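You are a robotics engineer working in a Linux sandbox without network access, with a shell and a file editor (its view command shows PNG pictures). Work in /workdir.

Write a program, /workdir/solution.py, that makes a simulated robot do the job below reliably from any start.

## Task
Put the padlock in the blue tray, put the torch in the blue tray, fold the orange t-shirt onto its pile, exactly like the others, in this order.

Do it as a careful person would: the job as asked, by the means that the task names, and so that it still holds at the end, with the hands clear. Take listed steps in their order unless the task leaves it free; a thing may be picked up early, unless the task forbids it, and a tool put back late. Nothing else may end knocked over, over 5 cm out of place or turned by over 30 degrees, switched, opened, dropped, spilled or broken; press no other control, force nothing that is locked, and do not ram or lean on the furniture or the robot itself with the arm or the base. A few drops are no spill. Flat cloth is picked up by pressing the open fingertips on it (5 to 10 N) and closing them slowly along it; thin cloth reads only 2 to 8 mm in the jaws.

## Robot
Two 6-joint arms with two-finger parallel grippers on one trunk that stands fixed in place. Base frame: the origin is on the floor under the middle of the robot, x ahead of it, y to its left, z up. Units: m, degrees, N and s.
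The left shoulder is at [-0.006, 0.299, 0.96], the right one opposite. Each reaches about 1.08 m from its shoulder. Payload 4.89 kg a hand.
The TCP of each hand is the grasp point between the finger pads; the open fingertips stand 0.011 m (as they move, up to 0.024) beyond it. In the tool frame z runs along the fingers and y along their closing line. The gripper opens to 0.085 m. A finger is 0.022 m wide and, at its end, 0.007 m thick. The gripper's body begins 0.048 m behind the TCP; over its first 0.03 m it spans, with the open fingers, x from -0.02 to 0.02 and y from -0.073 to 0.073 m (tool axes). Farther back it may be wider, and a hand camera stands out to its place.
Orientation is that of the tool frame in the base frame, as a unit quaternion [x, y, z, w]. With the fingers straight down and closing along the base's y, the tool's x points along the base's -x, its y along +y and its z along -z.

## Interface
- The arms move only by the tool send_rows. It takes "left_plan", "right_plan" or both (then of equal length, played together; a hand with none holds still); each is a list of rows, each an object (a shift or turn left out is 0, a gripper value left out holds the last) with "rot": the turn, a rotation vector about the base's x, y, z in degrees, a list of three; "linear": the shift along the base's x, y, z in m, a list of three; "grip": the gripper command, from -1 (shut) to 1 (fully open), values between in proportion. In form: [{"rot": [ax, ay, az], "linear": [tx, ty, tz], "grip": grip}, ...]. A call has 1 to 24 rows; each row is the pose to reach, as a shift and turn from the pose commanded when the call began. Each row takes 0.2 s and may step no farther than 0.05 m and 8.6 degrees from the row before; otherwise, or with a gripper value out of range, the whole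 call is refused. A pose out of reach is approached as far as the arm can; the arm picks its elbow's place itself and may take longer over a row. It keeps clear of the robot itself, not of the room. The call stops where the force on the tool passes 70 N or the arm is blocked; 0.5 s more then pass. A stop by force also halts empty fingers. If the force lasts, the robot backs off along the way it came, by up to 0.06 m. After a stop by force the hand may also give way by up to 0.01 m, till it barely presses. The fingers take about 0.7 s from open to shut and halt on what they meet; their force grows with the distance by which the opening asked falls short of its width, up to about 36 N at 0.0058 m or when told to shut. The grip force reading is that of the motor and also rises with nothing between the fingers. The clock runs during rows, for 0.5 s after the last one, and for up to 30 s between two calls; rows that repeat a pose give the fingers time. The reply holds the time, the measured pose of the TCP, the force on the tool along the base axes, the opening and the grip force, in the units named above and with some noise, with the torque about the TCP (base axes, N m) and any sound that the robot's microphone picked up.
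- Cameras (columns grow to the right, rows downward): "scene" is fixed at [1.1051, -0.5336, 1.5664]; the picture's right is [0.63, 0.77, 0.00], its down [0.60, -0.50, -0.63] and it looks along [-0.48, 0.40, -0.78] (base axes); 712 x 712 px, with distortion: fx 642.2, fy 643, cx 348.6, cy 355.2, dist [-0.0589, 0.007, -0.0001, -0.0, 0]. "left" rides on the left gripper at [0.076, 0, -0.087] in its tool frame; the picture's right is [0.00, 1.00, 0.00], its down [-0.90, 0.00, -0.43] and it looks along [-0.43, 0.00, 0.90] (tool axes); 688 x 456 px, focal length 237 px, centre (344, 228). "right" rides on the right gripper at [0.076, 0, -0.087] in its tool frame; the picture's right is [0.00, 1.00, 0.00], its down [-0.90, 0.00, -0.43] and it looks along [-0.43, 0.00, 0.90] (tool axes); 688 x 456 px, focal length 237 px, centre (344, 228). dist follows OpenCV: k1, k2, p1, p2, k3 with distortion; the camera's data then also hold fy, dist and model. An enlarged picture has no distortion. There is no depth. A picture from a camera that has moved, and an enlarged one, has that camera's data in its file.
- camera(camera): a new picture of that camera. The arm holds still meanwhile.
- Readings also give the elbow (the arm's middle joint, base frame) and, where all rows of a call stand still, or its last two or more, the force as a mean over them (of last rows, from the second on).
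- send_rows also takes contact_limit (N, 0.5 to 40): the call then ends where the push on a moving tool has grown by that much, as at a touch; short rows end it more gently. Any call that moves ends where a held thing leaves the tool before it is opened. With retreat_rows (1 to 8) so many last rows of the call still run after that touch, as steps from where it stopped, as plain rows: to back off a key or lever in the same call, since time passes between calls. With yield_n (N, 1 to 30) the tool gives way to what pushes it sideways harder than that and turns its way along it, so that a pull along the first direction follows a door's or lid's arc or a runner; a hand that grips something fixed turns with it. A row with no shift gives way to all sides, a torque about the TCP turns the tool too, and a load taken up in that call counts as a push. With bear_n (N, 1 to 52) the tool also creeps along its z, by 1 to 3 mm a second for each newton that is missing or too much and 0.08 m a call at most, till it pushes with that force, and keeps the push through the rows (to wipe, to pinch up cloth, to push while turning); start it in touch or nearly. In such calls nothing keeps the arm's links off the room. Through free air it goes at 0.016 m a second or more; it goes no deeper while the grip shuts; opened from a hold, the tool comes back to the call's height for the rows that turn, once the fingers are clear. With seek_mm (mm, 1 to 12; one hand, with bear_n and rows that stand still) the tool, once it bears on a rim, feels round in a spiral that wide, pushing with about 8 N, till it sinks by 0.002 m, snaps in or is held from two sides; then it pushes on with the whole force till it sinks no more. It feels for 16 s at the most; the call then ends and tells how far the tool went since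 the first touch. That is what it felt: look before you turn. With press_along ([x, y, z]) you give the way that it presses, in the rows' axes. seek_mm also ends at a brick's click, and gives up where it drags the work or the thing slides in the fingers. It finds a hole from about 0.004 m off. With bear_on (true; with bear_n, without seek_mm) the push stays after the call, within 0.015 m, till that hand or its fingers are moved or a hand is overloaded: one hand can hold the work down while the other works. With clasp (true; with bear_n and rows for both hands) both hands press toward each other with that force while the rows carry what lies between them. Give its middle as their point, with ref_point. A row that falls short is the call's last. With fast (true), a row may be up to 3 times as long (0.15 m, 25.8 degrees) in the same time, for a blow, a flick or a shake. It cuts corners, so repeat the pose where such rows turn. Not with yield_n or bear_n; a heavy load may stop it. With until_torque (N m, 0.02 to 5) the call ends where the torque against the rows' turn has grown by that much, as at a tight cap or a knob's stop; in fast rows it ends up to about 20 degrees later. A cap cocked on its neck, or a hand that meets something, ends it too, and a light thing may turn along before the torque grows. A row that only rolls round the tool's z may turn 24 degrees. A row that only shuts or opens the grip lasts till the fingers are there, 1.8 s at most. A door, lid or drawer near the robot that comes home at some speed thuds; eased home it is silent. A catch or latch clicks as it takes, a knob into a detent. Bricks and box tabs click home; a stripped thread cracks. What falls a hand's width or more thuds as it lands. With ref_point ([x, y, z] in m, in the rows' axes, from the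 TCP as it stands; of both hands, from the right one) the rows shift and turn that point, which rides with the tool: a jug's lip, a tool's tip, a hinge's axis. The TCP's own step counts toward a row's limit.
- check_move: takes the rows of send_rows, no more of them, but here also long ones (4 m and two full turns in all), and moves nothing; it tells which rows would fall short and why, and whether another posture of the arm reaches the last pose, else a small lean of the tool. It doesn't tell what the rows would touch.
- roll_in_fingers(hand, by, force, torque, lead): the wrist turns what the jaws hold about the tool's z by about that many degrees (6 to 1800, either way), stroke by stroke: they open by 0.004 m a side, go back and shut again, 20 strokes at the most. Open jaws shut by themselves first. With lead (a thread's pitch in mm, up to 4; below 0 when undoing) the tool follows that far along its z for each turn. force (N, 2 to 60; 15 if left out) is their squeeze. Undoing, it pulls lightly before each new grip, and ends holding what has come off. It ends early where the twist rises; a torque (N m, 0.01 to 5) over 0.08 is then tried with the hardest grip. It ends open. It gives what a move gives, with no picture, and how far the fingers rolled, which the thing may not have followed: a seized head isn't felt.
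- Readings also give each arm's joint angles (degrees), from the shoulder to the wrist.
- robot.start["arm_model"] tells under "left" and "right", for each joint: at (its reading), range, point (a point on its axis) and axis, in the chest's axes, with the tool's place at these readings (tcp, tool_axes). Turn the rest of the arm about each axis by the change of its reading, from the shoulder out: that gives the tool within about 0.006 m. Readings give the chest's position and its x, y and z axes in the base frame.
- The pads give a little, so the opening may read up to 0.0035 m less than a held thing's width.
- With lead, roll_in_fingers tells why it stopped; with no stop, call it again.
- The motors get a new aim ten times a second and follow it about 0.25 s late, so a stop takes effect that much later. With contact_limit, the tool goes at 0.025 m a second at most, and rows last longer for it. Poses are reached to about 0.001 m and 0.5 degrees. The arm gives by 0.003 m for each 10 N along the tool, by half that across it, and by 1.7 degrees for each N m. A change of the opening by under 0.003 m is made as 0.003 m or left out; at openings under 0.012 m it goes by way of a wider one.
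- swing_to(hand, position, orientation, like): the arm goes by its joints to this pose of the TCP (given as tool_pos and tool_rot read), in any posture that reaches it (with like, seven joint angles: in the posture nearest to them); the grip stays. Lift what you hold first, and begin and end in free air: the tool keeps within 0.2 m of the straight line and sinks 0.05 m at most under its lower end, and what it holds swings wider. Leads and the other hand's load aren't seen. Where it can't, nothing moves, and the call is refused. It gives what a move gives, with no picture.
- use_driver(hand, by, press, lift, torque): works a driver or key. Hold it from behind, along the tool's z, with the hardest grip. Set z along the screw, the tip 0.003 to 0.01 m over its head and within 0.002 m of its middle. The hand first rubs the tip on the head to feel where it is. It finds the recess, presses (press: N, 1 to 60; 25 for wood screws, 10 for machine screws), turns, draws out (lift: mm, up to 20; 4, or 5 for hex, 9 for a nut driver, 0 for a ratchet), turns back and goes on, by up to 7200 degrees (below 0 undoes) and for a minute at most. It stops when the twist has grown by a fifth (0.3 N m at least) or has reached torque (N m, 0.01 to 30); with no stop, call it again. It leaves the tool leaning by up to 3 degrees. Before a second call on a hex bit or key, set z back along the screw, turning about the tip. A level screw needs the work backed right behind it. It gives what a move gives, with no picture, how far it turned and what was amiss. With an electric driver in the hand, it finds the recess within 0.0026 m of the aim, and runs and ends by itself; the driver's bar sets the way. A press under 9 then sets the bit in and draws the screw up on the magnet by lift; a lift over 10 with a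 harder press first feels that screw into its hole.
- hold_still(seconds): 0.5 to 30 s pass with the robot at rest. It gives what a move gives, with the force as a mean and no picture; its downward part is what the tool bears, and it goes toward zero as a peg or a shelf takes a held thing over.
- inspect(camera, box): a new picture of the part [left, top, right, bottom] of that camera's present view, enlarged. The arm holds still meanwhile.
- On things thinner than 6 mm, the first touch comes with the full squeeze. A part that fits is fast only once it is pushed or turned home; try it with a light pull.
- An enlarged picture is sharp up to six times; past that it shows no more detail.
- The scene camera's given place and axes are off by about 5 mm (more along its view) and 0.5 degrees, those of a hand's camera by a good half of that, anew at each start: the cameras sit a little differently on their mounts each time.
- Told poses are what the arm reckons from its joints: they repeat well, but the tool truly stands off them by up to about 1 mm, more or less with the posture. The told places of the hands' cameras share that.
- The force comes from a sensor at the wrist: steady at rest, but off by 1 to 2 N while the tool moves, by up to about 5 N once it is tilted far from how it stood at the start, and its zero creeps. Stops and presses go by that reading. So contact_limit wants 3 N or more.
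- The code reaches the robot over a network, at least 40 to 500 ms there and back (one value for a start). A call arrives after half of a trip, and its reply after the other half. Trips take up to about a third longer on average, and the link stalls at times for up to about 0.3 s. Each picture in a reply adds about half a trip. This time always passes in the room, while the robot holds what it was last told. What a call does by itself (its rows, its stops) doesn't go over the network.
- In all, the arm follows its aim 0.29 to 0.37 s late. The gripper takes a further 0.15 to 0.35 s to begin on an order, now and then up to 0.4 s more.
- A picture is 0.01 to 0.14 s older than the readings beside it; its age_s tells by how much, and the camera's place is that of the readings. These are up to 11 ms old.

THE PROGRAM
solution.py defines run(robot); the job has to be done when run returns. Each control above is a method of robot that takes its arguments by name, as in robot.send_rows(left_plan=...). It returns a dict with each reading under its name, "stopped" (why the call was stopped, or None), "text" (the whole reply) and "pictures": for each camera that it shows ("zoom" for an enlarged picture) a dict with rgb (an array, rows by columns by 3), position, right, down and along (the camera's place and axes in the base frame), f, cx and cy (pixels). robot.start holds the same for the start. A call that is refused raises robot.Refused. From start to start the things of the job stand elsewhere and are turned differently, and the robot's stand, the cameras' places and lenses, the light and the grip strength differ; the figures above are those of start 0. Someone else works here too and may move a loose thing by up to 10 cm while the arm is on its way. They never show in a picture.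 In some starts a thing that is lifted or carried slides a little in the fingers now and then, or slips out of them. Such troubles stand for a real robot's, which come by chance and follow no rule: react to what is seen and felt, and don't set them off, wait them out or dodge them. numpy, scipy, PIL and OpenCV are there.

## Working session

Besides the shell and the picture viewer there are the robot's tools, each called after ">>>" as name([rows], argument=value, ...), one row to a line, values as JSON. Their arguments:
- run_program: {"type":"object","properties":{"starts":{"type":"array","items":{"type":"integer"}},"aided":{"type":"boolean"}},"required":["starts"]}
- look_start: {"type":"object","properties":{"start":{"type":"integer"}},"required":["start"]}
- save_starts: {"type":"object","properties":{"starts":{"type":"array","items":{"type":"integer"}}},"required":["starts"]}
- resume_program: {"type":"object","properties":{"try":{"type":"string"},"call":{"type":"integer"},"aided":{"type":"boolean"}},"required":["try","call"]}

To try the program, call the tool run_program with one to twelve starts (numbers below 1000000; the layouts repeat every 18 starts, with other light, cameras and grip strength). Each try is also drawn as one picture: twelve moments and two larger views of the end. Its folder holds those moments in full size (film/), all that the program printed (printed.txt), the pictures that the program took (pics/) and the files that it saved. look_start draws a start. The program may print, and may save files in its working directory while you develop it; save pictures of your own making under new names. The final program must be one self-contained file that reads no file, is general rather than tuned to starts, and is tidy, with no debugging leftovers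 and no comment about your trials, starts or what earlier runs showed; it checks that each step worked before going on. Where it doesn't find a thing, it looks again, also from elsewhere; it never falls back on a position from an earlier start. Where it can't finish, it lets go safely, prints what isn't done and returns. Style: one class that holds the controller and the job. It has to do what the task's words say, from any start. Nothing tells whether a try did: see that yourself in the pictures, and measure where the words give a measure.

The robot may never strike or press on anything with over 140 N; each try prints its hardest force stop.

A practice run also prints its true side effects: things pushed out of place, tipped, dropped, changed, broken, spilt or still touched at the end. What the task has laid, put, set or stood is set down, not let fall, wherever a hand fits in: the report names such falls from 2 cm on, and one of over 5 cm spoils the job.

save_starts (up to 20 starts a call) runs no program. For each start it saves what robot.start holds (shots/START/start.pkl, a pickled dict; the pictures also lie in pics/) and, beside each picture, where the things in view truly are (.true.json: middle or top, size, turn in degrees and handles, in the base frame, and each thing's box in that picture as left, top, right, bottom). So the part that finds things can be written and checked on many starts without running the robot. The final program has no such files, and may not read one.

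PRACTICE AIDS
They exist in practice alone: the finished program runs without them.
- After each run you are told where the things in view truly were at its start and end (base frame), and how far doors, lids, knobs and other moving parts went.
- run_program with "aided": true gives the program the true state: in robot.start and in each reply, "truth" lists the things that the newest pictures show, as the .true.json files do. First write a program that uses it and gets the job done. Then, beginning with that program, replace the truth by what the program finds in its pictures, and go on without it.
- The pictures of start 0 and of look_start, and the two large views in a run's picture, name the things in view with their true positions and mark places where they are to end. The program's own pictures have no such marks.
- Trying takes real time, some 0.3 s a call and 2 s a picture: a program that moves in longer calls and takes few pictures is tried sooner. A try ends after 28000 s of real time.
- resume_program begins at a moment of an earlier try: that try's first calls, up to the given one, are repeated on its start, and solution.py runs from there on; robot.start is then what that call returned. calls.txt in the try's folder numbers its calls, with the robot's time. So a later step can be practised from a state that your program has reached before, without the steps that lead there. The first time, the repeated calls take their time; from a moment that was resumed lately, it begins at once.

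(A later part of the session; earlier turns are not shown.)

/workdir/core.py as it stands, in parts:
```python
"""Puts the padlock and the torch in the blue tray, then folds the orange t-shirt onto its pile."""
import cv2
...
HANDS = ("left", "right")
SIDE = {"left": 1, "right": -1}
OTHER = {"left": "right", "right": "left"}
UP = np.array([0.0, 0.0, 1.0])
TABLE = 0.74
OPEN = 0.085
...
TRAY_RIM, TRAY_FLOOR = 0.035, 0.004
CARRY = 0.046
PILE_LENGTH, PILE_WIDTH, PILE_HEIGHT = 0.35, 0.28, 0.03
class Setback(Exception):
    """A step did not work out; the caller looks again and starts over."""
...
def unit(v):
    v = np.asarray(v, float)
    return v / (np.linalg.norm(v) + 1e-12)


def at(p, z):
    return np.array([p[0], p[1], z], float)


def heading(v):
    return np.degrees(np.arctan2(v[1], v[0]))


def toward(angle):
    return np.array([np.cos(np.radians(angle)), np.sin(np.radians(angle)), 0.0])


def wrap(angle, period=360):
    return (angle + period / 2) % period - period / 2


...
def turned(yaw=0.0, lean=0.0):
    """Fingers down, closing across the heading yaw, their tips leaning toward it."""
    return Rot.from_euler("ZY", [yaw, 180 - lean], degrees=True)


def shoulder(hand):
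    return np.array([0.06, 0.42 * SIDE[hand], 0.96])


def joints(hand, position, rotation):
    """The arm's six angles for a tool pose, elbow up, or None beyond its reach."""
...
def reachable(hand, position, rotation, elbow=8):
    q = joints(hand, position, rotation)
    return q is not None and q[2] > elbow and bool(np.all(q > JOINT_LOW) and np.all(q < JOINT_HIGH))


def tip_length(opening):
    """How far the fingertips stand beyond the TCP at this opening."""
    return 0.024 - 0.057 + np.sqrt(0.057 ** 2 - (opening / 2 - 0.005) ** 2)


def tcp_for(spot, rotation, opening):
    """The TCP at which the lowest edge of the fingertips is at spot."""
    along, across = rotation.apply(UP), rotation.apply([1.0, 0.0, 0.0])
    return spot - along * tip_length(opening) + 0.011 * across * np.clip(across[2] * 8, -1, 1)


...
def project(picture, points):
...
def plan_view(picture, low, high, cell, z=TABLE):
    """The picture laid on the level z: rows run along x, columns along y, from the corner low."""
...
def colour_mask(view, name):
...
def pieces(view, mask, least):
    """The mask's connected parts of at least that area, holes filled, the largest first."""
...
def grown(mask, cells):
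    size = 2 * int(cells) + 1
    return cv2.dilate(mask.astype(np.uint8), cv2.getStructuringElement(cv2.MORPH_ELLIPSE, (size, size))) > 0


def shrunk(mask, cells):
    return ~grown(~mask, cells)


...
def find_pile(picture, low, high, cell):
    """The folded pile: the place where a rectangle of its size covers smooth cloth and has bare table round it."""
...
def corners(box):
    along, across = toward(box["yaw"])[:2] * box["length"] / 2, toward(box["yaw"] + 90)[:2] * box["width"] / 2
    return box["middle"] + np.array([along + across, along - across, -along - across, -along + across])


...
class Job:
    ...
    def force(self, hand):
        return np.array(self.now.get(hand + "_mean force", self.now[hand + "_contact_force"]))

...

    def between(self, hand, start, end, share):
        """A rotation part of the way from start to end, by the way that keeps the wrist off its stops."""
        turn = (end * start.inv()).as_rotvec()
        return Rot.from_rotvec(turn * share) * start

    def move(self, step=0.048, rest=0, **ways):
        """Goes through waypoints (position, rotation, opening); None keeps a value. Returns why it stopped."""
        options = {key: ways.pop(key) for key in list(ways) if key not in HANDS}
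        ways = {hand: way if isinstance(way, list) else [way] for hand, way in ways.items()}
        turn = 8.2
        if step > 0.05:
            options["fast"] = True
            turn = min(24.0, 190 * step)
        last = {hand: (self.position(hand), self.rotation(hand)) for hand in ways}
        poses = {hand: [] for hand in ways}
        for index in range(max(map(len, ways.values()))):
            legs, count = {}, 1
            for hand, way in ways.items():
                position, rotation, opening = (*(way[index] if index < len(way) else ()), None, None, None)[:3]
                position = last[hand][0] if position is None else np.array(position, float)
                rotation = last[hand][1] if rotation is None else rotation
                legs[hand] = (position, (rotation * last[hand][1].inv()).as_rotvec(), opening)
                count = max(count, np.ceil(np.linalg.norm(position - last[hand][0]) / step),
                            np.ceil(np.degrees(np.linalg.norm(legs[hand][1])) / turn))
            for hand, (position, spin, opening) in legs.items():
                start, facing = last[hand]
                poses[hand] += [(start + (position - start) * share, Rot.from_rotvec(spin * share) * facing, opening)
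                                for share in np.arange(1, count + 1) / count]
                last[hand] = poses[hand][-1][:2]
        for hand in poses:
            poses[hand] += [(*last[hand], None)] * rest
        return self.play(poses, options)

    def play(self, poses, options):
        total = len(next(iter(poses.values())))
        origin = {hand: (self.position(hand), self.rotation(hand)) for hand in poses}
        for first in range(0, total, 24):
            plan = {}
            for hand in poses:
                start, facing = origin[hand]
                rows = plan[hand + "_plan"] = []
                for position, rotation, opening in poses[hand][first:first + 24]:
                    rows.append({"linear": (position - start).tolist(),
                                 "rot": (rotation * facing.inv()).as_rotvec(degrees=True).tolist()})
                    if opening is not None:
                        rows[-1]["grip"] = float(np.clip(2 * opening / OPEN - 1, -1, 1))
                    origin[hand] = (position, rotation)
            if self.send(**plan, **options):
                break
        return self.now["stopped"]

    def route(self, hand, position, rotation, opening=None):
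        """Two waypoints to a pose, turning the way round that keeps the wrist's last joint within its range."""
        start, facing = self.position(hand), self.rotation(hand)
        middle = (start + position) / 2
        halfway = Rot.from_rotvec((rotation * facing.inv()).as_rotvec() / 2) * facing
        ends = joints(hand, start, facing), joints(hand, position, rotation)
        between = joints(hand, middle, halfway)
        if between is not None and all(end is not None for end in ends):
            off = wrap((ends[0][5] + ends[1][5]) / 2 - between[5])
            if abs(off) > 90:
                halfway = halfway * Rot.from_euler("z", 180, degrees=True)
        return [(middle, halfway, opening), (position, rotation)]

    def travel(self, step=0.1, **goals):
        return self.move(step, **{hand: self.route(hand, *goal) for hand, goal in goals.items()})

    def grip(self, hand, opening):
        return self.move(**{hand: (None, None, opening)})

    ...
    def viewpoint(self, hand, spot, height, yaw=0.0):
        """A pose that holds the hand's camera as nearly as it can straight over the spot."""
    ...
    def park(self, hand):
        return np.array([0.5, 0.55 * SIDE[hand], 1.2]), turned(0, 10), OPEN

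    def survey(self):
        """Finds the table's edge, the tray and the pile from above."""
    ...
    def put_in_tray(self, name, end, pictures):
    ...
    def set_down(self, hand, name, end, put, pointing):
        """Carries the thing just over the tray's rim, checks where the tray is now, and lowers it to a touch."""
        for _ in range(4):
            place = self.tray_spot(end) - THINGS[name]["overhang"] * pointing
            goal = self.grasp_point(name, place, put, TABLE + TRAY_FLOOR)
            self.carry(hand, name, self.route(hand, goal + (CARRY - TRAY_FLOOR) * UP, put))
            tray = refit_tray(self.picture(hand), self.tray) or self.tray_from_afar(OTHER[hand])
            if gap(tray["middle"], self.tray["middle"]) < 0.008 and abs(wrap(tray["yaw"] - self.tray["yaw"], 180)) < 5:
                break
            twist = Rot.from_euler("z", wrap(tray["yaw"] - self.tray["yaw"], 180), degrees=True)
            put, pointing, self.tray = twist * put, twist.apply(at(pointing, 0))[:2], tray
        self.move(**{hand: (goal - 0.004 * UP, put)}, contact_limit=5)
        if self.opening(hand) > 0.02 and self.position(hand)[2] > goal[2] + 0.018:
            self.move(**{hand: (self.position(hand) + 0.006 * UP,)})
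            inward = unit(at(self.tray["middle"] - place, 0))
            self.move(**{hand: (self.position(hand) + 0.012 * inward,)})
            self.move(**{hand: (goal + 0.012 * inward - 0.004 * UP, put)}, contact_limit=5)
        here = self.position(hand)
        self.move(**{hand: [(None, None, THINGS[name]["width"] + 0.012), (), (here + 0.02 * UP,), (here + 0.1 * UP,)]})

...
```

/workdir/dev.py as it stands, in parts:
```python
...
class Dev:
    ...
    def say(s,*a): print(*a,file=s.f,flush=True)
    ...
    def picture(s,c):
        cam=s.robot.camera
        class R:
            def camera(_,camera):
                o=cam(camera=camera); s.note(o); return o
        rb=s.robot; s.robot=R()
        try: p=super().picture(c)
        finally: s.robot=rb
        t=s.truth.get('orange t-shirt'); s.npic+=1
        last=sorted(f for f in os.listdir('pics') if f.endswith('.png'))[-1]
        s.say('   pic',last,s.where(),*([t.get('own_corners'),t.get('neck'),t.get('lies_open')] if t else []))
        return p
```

View /workdir/view/a.png

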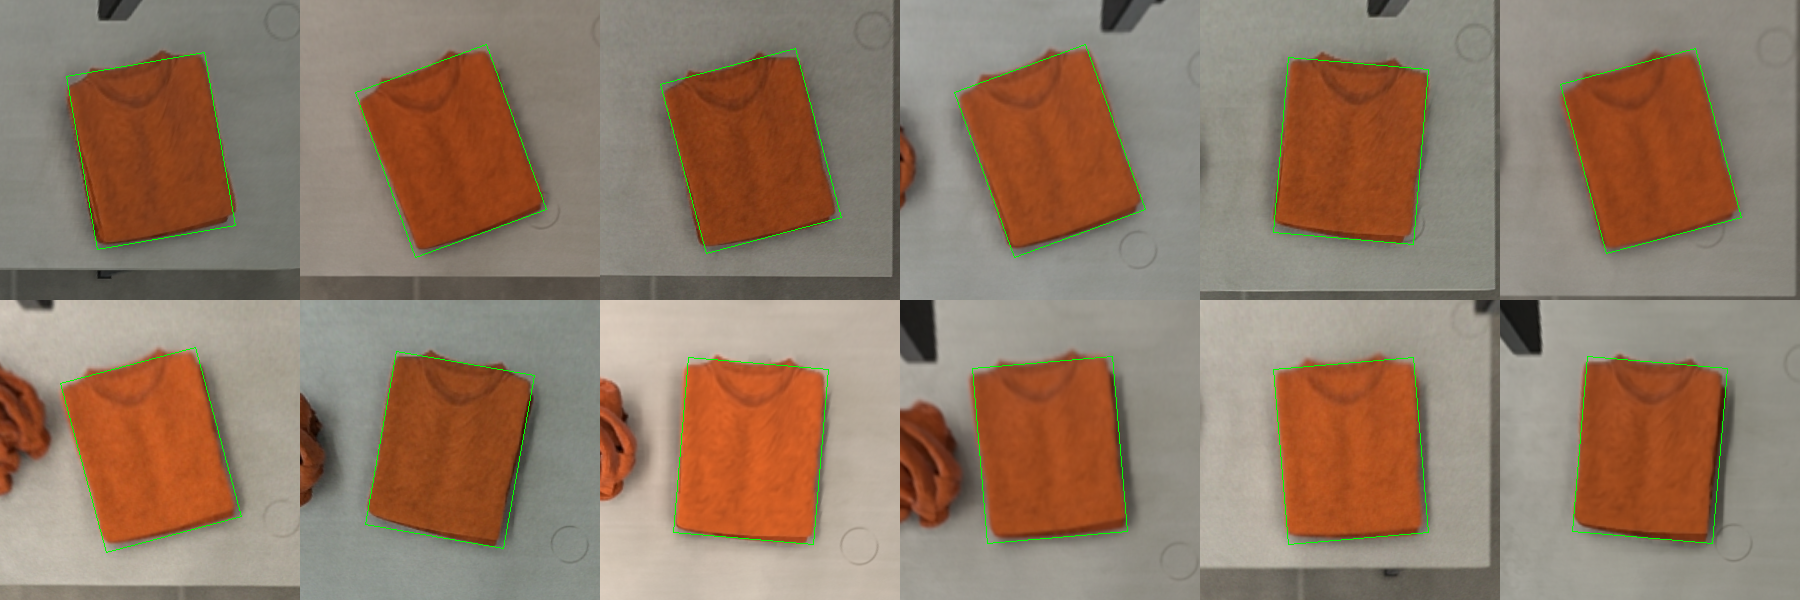

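```bash
cd /workdir; python3 - <<'E'
s=open('core.py').read()
a=s.index('    def between(self'); b=s.index('    def play(self')
s=s[:a]+'''    def move(self, step=0.048, rest=0, **ways):
        """Goes through waypoints (position, rotation, opening); None keeps a value. Returns why it stopped."""
        options = {key: ways.pop(key) for key in list(ways) if key not in HANDS}
        ways = {hand: way if isinstance(way, list) else [way] for hand, way in ways.items()}
        turn = 8.2
        if step > 0.05:
            options["fast"] = True
            turn = min(22.0, 200 * step)
        poses = {hand: [(self.position(hand), self.rotation(hand), None)] for hand in ways}
        for index in range(max(map(len, ways.values()))):
            legs, count = {}, 1
            for hand, way in ways.items():
                position, rotation, opening = (*(way[index] if index < len(way) else ()), None, None, None)[:3]
                start, facing = poses[hand][-1][:2]
                position = start if position is None else np.array(position, float)
                first, last = attitude(hand, start, facing), attitude(hand, position, rotation or facing)
                probe = from_attitude(np.linspace(first, last, 9))
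                legs[hand] = (start, position, first, last, opening)
                count = max(count, int(np.ceil(np.linalg.norm(position - start) / step)),
                            int(np.ceil(8 * np.degrees((probe[1:] * probe[:-1].inv()).magnitude().max()) / turn)))
            for hand, (start, position, first, last, opening) in legs.items():
                poses[hand] += [(start + (position - start) * share, from_attitude(first + (last - first) * share), opening)
                                for share in np.arange(1, count + 1) / count]
        return self.play({hand: way[1:] + [(*way[-1][:2], None)] * rest for hand, way in poses.items()}, options)

'''+s[b:]
a=s.index('    def route(self'); b=s.index('    def grip(self')
s=s[:a]+'''    def travel(self, **goals):
        return self.move(0.1, **goals)

    def twist(self, hand):
        return attitude(hand, self.position(hand), self.rotation(hand))[2]

'''+s[b:]
s=s.replace("self.route(hand, goal + (CARRY - TRAY_FLOOR) * UP, put)","(goal + (CARRY - TRAY_FLOOR) * UP, put)")
s=s.replace("attitude(hand, position, rotation or facing)","attitude(hand, position, facing if rotation is None else rotation)")
s=s.replace('''def tip_length''','''def attitude(hand, position, rotation):
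    """A rotation as the fingers' lean along x and y and their twist, counted within the wrist's range."""
    along = rotation.apply(UP)
    lean = np.degrees(np.arccos(np.clip(-along[2], -1, 1))) * unit(along[:2])
    upright = Rot.from_rotvec([lean[1], -lean[0], 0], degrees=True).inv() * rotation
    outward = heading(position - shoulder(hand)) + 10 * SIDE[hand]
    return np.array([*lean, outward + wrap(heading(upright.apply([-1.0, 0, 0])) - outward)])


def from_attitude(values):
    values = np.asarray(values, float)
    x, y, twist = np.moveaxis(values, -1, 0)
    return (Rot.from_rotvec(np.stack([y, -x, 0 * x], -1), degrees=True)
            * Rot.from_euler("ZY", np.stack([twist, 0 * twist + 180], -1), degrees=True))


def held(hand, position, twist, least=0.0):
    """A pose with this twist that leans outward no more than the arm's reach calls for."""
    position = np.array(position, float)
    outward = unit((position - shoulder(hand))[:2])
    for elbow in (32, 12):
        for lean in np.arange(least, 105, 4):
            rotation = from_attitude([*(lean * outward), twist])
            if reachable(hand, position, rotation, elbow):
                return position, rotation
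    raise Setback("a place is out of reach")


def pinch_pose(hand, spot, closing, opening, prefer=0.0, floor=TABLE):
    """The pose with both fingertips on the floor at spot, closing as nearly as may be along that heading."""
    outward = heading(at(spot, 0) - shoulder(hand))
    for swerve in sorted(range(-90, 90, 10), key=abs):
        for yaw in sorted((closing + swerve + 90, closing + swerve - 90), key=lambda a: abs(wrap(a - prefer))):
            for lean in range(0, 45, 4):
                rotation = turned(yaw, lean * np.sign(np.cos(np.radians(yaw - outward))))
                position = tcp_for(at(spot, floor), rotation, opening)
                if (reachable(hand, position, rotation, 20) and reachable(hand, position + 0.06 * UP, rotation, 12)
                        and abs(joints(hand, position, rotation)[5]) < 150):
                    return position, rotation
    raise Setback("a place is out of reach")


def tip_length''')
s+='''
    # ------------------------------------------------------------ cloth

    def cloth_view(self, picture, cell=0.003, z=TABLE + 0.004):
        """A plan of the table with the shirt's mask; the pile's place is left out."""
        view = plan_view(picture, (self.edge - 0.2, self.pile["middle"][1] - 0.1), (self.edge + 0.8, self.tray["middle"][1] + 0.4), cell, z)
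        camera = picture["position"]
        raised = camera[:2] + (corners(self.pile) - camera[:2]) * (camera[2] - z) / (camera[2] - TABLE - PILE_HEIGHT)
        hull = cv2.convexHull(((np.vstack([raised, corners(self.pile)]) - view["low"]) / cell)[:, ::-1].astype(np.int32))
        view["pile"] = grown(cv2.fillConvexPoly(np.zeros(view["seen"].shape, np.uint8), hull, 1), 0.018 / cell)
        cloth = colour_mask(view, "cloth") & ~view["pile"]
        found = pieces(view, grown(shrunk(cloth, 1), 1), 0.004)
        view["shirt"] = found[0] if found else None
        return view

    def middle_y(self):
        return (corners(self.tray)[:, 1].min() + corners(self.pile)[:, 1].max()) / 2

    def holds_cloth(self, hand):
        return 0.0008 < self.opening(hand) < 0.04

    def pinch(self, opening=0.045, press=0.0, **grasps):
        """Presses the open fingertips on the cloth at poses and shuts them."""
        self.move(0.08, **{hand: [(position + 0.06 * UP, rotation, opening), (position + 0.03 * UP,), (position + 0.012 * UP,),
                                  (position + 0.004 * UP,), (position - press * UP,), (),
                                  (position - press * UP + (tip_length(0) - tip_length(opening)) * UP, None, 0), (), (), (), ()]
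                           for hand, (position, rotation) in grasps.items()})

    def side_view(self, hand, spot):
        """A pose from which this hand's camera sees what hangs over spot."""
        position = np.array([spot[0] + 0.16, spot[1] + 0.5 * SIDE[hand], 1.1])
        return position, turned(heading(spot - position), 62), OPEN

    def hanging_length(self, hand):
        """How far the cloth hangs below this hand, as the other hand's camera sees it."""
        picture, top = self.picture(OTHER[hand]), self.position(hand)
        across = toward(heading(top - picture["position"]) + 90)
        heights, offsets = np.meshgrid(np.arange(TABLE + 0.01, top[2], 0.004), np.arange(-0.2, 0.2, 0.004), indexing="ij")
        points = at(top, 0) + heights[..., None] * UP + offsets[..., None] * across
        pixels = project(picture, points).astype(np.float32)
        view = dict(rgb=cv2.remap(picture["rgb"], pixels, None, cv2.INTER_LINEAR), cell=0.004,
                    seen=cv2.remap(picture["clear"], pixels, None, cv2.INTER_NEAREST) > 0, low=np.array([TABLE + 0.01, -0.2]))
        found = pieces(view, grown(shrunk(colour_mask(view, "cloth"), 1), 1), 0.003)
        if not found:
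            raise Setback("nothing hangs from the hand")
        return top[2] - found[0]["outline"][:, 0].min()
'''
open('core.py','w').write(s)
E
cat > solution.py <<'E'
import sys; sys.path.insert(0,'/workdir')
from dev import *
class X(Dev,Job):
    def rigid(x):
        pics=x.survey(); x.pile=find_pile(pics['right'],(0.4,-1.25),(1.25,0.2),0.005); pics=list(pics.values())
        for name,end in (('padlock',1),('torch',-1)):
            for k in range(4):
                try: x.put_in_tray(name,end,pics if k==0 else ()); break
                except Setback as e: x.say('SETBACK',e); print(name,e)
    def T(x,k): return np.array(x.truth['orange t-shirt'][k])
    def hang(x,h,z,step):
        o=OTHER[h]; yc=x.middle_y(); top=np.array([0.58,np.clip(yc,-.3,0.05) if h=='right' else np.clip(yc,-.05,.2),z]); p=x.position(h)
        away=np.array([.55,top[1]+.5*SIDE[o],1.2])
        x.move(step,**{h:[held(h,p+[0,0,.08],x.twist(h)),held(h,at(p,1.15)*.7+at(top,1.15)*.3,x.twist(h)*.7),held(h,top,heading(top-shoulder(h)))],
                       o:[(None,None,OPEN),(away,turned(-40*SIDE[o],30)),x.side_view(o,top)]},rest=2)
        if not x.holds_cloth(h): raise Setback('dropped')
        L=x.hanging_length(h); x.say('L',L); return L
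    def tail(x,h,L,step):
        o=OTHER[h]; yc=x.middle_y(); s=SIDE[h]
        tip=np.array([x.edge+.13,np.clip(yc-.12*s,-.2,.1) if h=='right' else np.clip(yc-.12*s,-.35,.0),TABLE])
        a=tip+[0,-.03*s,L+.02]; b=tip+[0,.32*s,L-.27]
        x.move(step,**{h:[held(h,a,heading(a-shoulder(h))),held(h,(a+b)/2,heading((a+b)/2-shoulder(h))),held(h,b,heading(b-shoulder(h)))],
                       o:[(),(),x.viewpoint(o,tip[:2]-[0,.04*s],.36,40*s)]},rest=1)
        v=x.cloth_view(x.picture(o)); ol=v['shirt']['outline']; ol=ol[np.abs(ol[:,0]-tip[0])<.25]
        k=ol[np.argmin(ol[:,1]*s)]
        near=v['shirt']['mask']&(np.hypot(v['x']-k[0],v['y']-k[1])<.06)
        d=unit(np.array([v['x'][near].mean(),v['y'][near].mean()])-k); x.say('tip',k,d)
        x.pinch(**{o:pinch_pose(o,k+d*.025,heading(d)+90,.045,prefer=0)})
        if not x.holds_cloth(o): raise Setback('missed')
def run(robot):
    x=X(robot); x.rigid(); yc=x.middle_y(); x.say('yc',yc,'edge',x.edge)
    var=x.no//18
    if var==5:
        c=x.pile['middle']; spot=c-toward(x.pile['yaw'])[:2]*.15
        x.travel(left=x.park('left'),right=(at(spot,1.0),turned(0,0),OPEN))
        p,R=pinch_pose('right',spot,x.pile['yaw'],.06,floor=TABLE+.05)
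        x.move(right=(p,R,.06),rest=2); x.move(right=(p-.045*UP,R),contact_limit=8); x.picture('right')
        x.grip('right',0); x.move(right=(x.position('right')+.1*UP,)); x.picture('right')
        x.move(right=(x.position('right')+.25*UP,)); x.picture('right'); return
    step=0.075 if var%2 else 0.048
    x.travel(left=x.park('left'),right=x.viewpoint('right',(x.edge+.25,yc),.5))
    pic=x.picture('right'); v=x.cloth_view(pic,z=TABLE+.07); m=v['shirt']['mask']; c=np.array([v['x'][m].mean(),v['y'][m].mean()]); x.say('heap',c)
    p,R=pinch_pose('right',c,90,.06,floor=TABLE+.075)
    x.move(.1,right=[(p+.12*UP,R,.06),(p+.06*UP,),(p+.025*UP,),(p,),(None,None,0)])
    L=x.hang('right',1.55,step); x.tail('right',L,step)
    L=x.hang('left',1.72,step); x.tail('left',L,step)
    # diagonal: right holds the hem corner
    y0=np.clip(yc+.15,-.15,.2); X0=x.edge+.3 if var<2 else x.edge+.05
    def both(xx,z,half,tw=0): return dict(left=held('left',[xx,y0+half,z],-30+tw),right=held('right',[xx,y0-half,z],30+tw))
    u=both(X0,1.36,.39); p=x.position('right')
    x.move(step,left=[(),u['left']],right=[held('right',p+.1*UP,x.twist('right')),u['right']],rest=2)
    f0=x.force('right')[1]-x.force('left')[1]; half=.39
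    for i in range(5):
        half+=.012; x.move(**both(X0,1.36,half),rest=2)
        if x.force('right')[1]-x.force('left')[1]-f0>4: break
    x.say('diag',2*half); x.picture('right'); x.picture('left'); half-=.01
    dx=-.33 if var<2 else .33
    w=[both(X0,1.27,half),both(X0+dx,.97,half)]
    x.move(left=[k['left'] for k in w],right=[k['right'] for k in w],rest=1); x.picture('scene')
    x.move(.075,left=[held('left',[x.edge+.12,y0+.1,.95],-30),(None,None,OPEN),x.viewpoint('left',(x.edge+.2,y0-.05),.5,-30)])
    x.picture('left')
    C=x.T('own_corners'); k=C[2:][np.argmin(C[2:,1])]; x.say('S2',k)
    d=unit(x.T('centre')[:2]-k[:2])
    x.pinch(left=pinch_pose('left',k[:2]+d*.025,heading(d)+90,.045))
    y0=np.clip(yc,-.15,.1)
    u=dict(left=held('left',[.62,y0+.26,1.6],-20),right=held('right',[.62,y0-.26,1.6],20)); p=x.position('left')
    x.move(step,left=[held('left',p+.1*UP,x.twist('left')),u['left']],right=[(),u['right']],rest=2)
    f0=x.force('right')[1]-x.force('left')[1]; half=.26
    for i in range(5):
        half+=.012; x.move(left=held('left',[.62,y0+half,1.6],-20),right=held('right',[.62,y0-half,1.6],20),rest=2)
        if x.force('right')[1]-x.force('left')[1]-f0>4: break
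    x.say('side',2*half); x.picture('right'); x.picture('scene'); half-=.008
    y0=max(yc,-.3)
    def sd(xx,z): return held('left',[xx-.1,y0+half-.01,z],-20),held('right',[xx,y0-half,z],20)
    w=[sd(.8,1.5),sd(.88,1.38),sd(.88,1.2),sd(x.edge+.03,.79)]
    x.move(step,left=[k[0] for k in w],right=[k[1] for k in w],rest=1)
    x.move(.1,left=[(None,None,OPEN),(),(),(np.array([.6,y0+.25,1.33]),turned(0,8))],right=[(None,None,OPEN),(),(),(np.array([.6,y0-.25,1.33]),turned(0,8))])
    x.picture('left'); x.picture('right')
E
python3 -c "
from core import *
for h in HANDS:
  for R in (turned(30,20),turned(-100,-30),turned(0,0)):
    a=attitude(h,np.array([.7,0,1]),R); print(a.round(1),(from_attitude(a)*R.inv()).magnitude())
print(held('left',[.58,-.05,1.72],-40)[1].as_quat(), held('left',[.78,0,1.5],-20)[1].apply(UP))
"
```

```text
[17.3 10.  30. ] 1.0204138255661654e-12
[   5.2   29.5 -100. ] 1.0478822609104903e-12
[ 0.  0. -0.] 1.2401310215141802e-16
[17.3 10.  30. ] 1.0204413728186401e-12
[   5.2   29.5 -100. ] 1.0478822609104903e-12
[0. 0. 0.] 1.2401310215141802e-16
[ 0.22885615  0.62877709 -0.27969403  0.68850235] [ 0.80088185 -0.46718108 -0.37460659]
```

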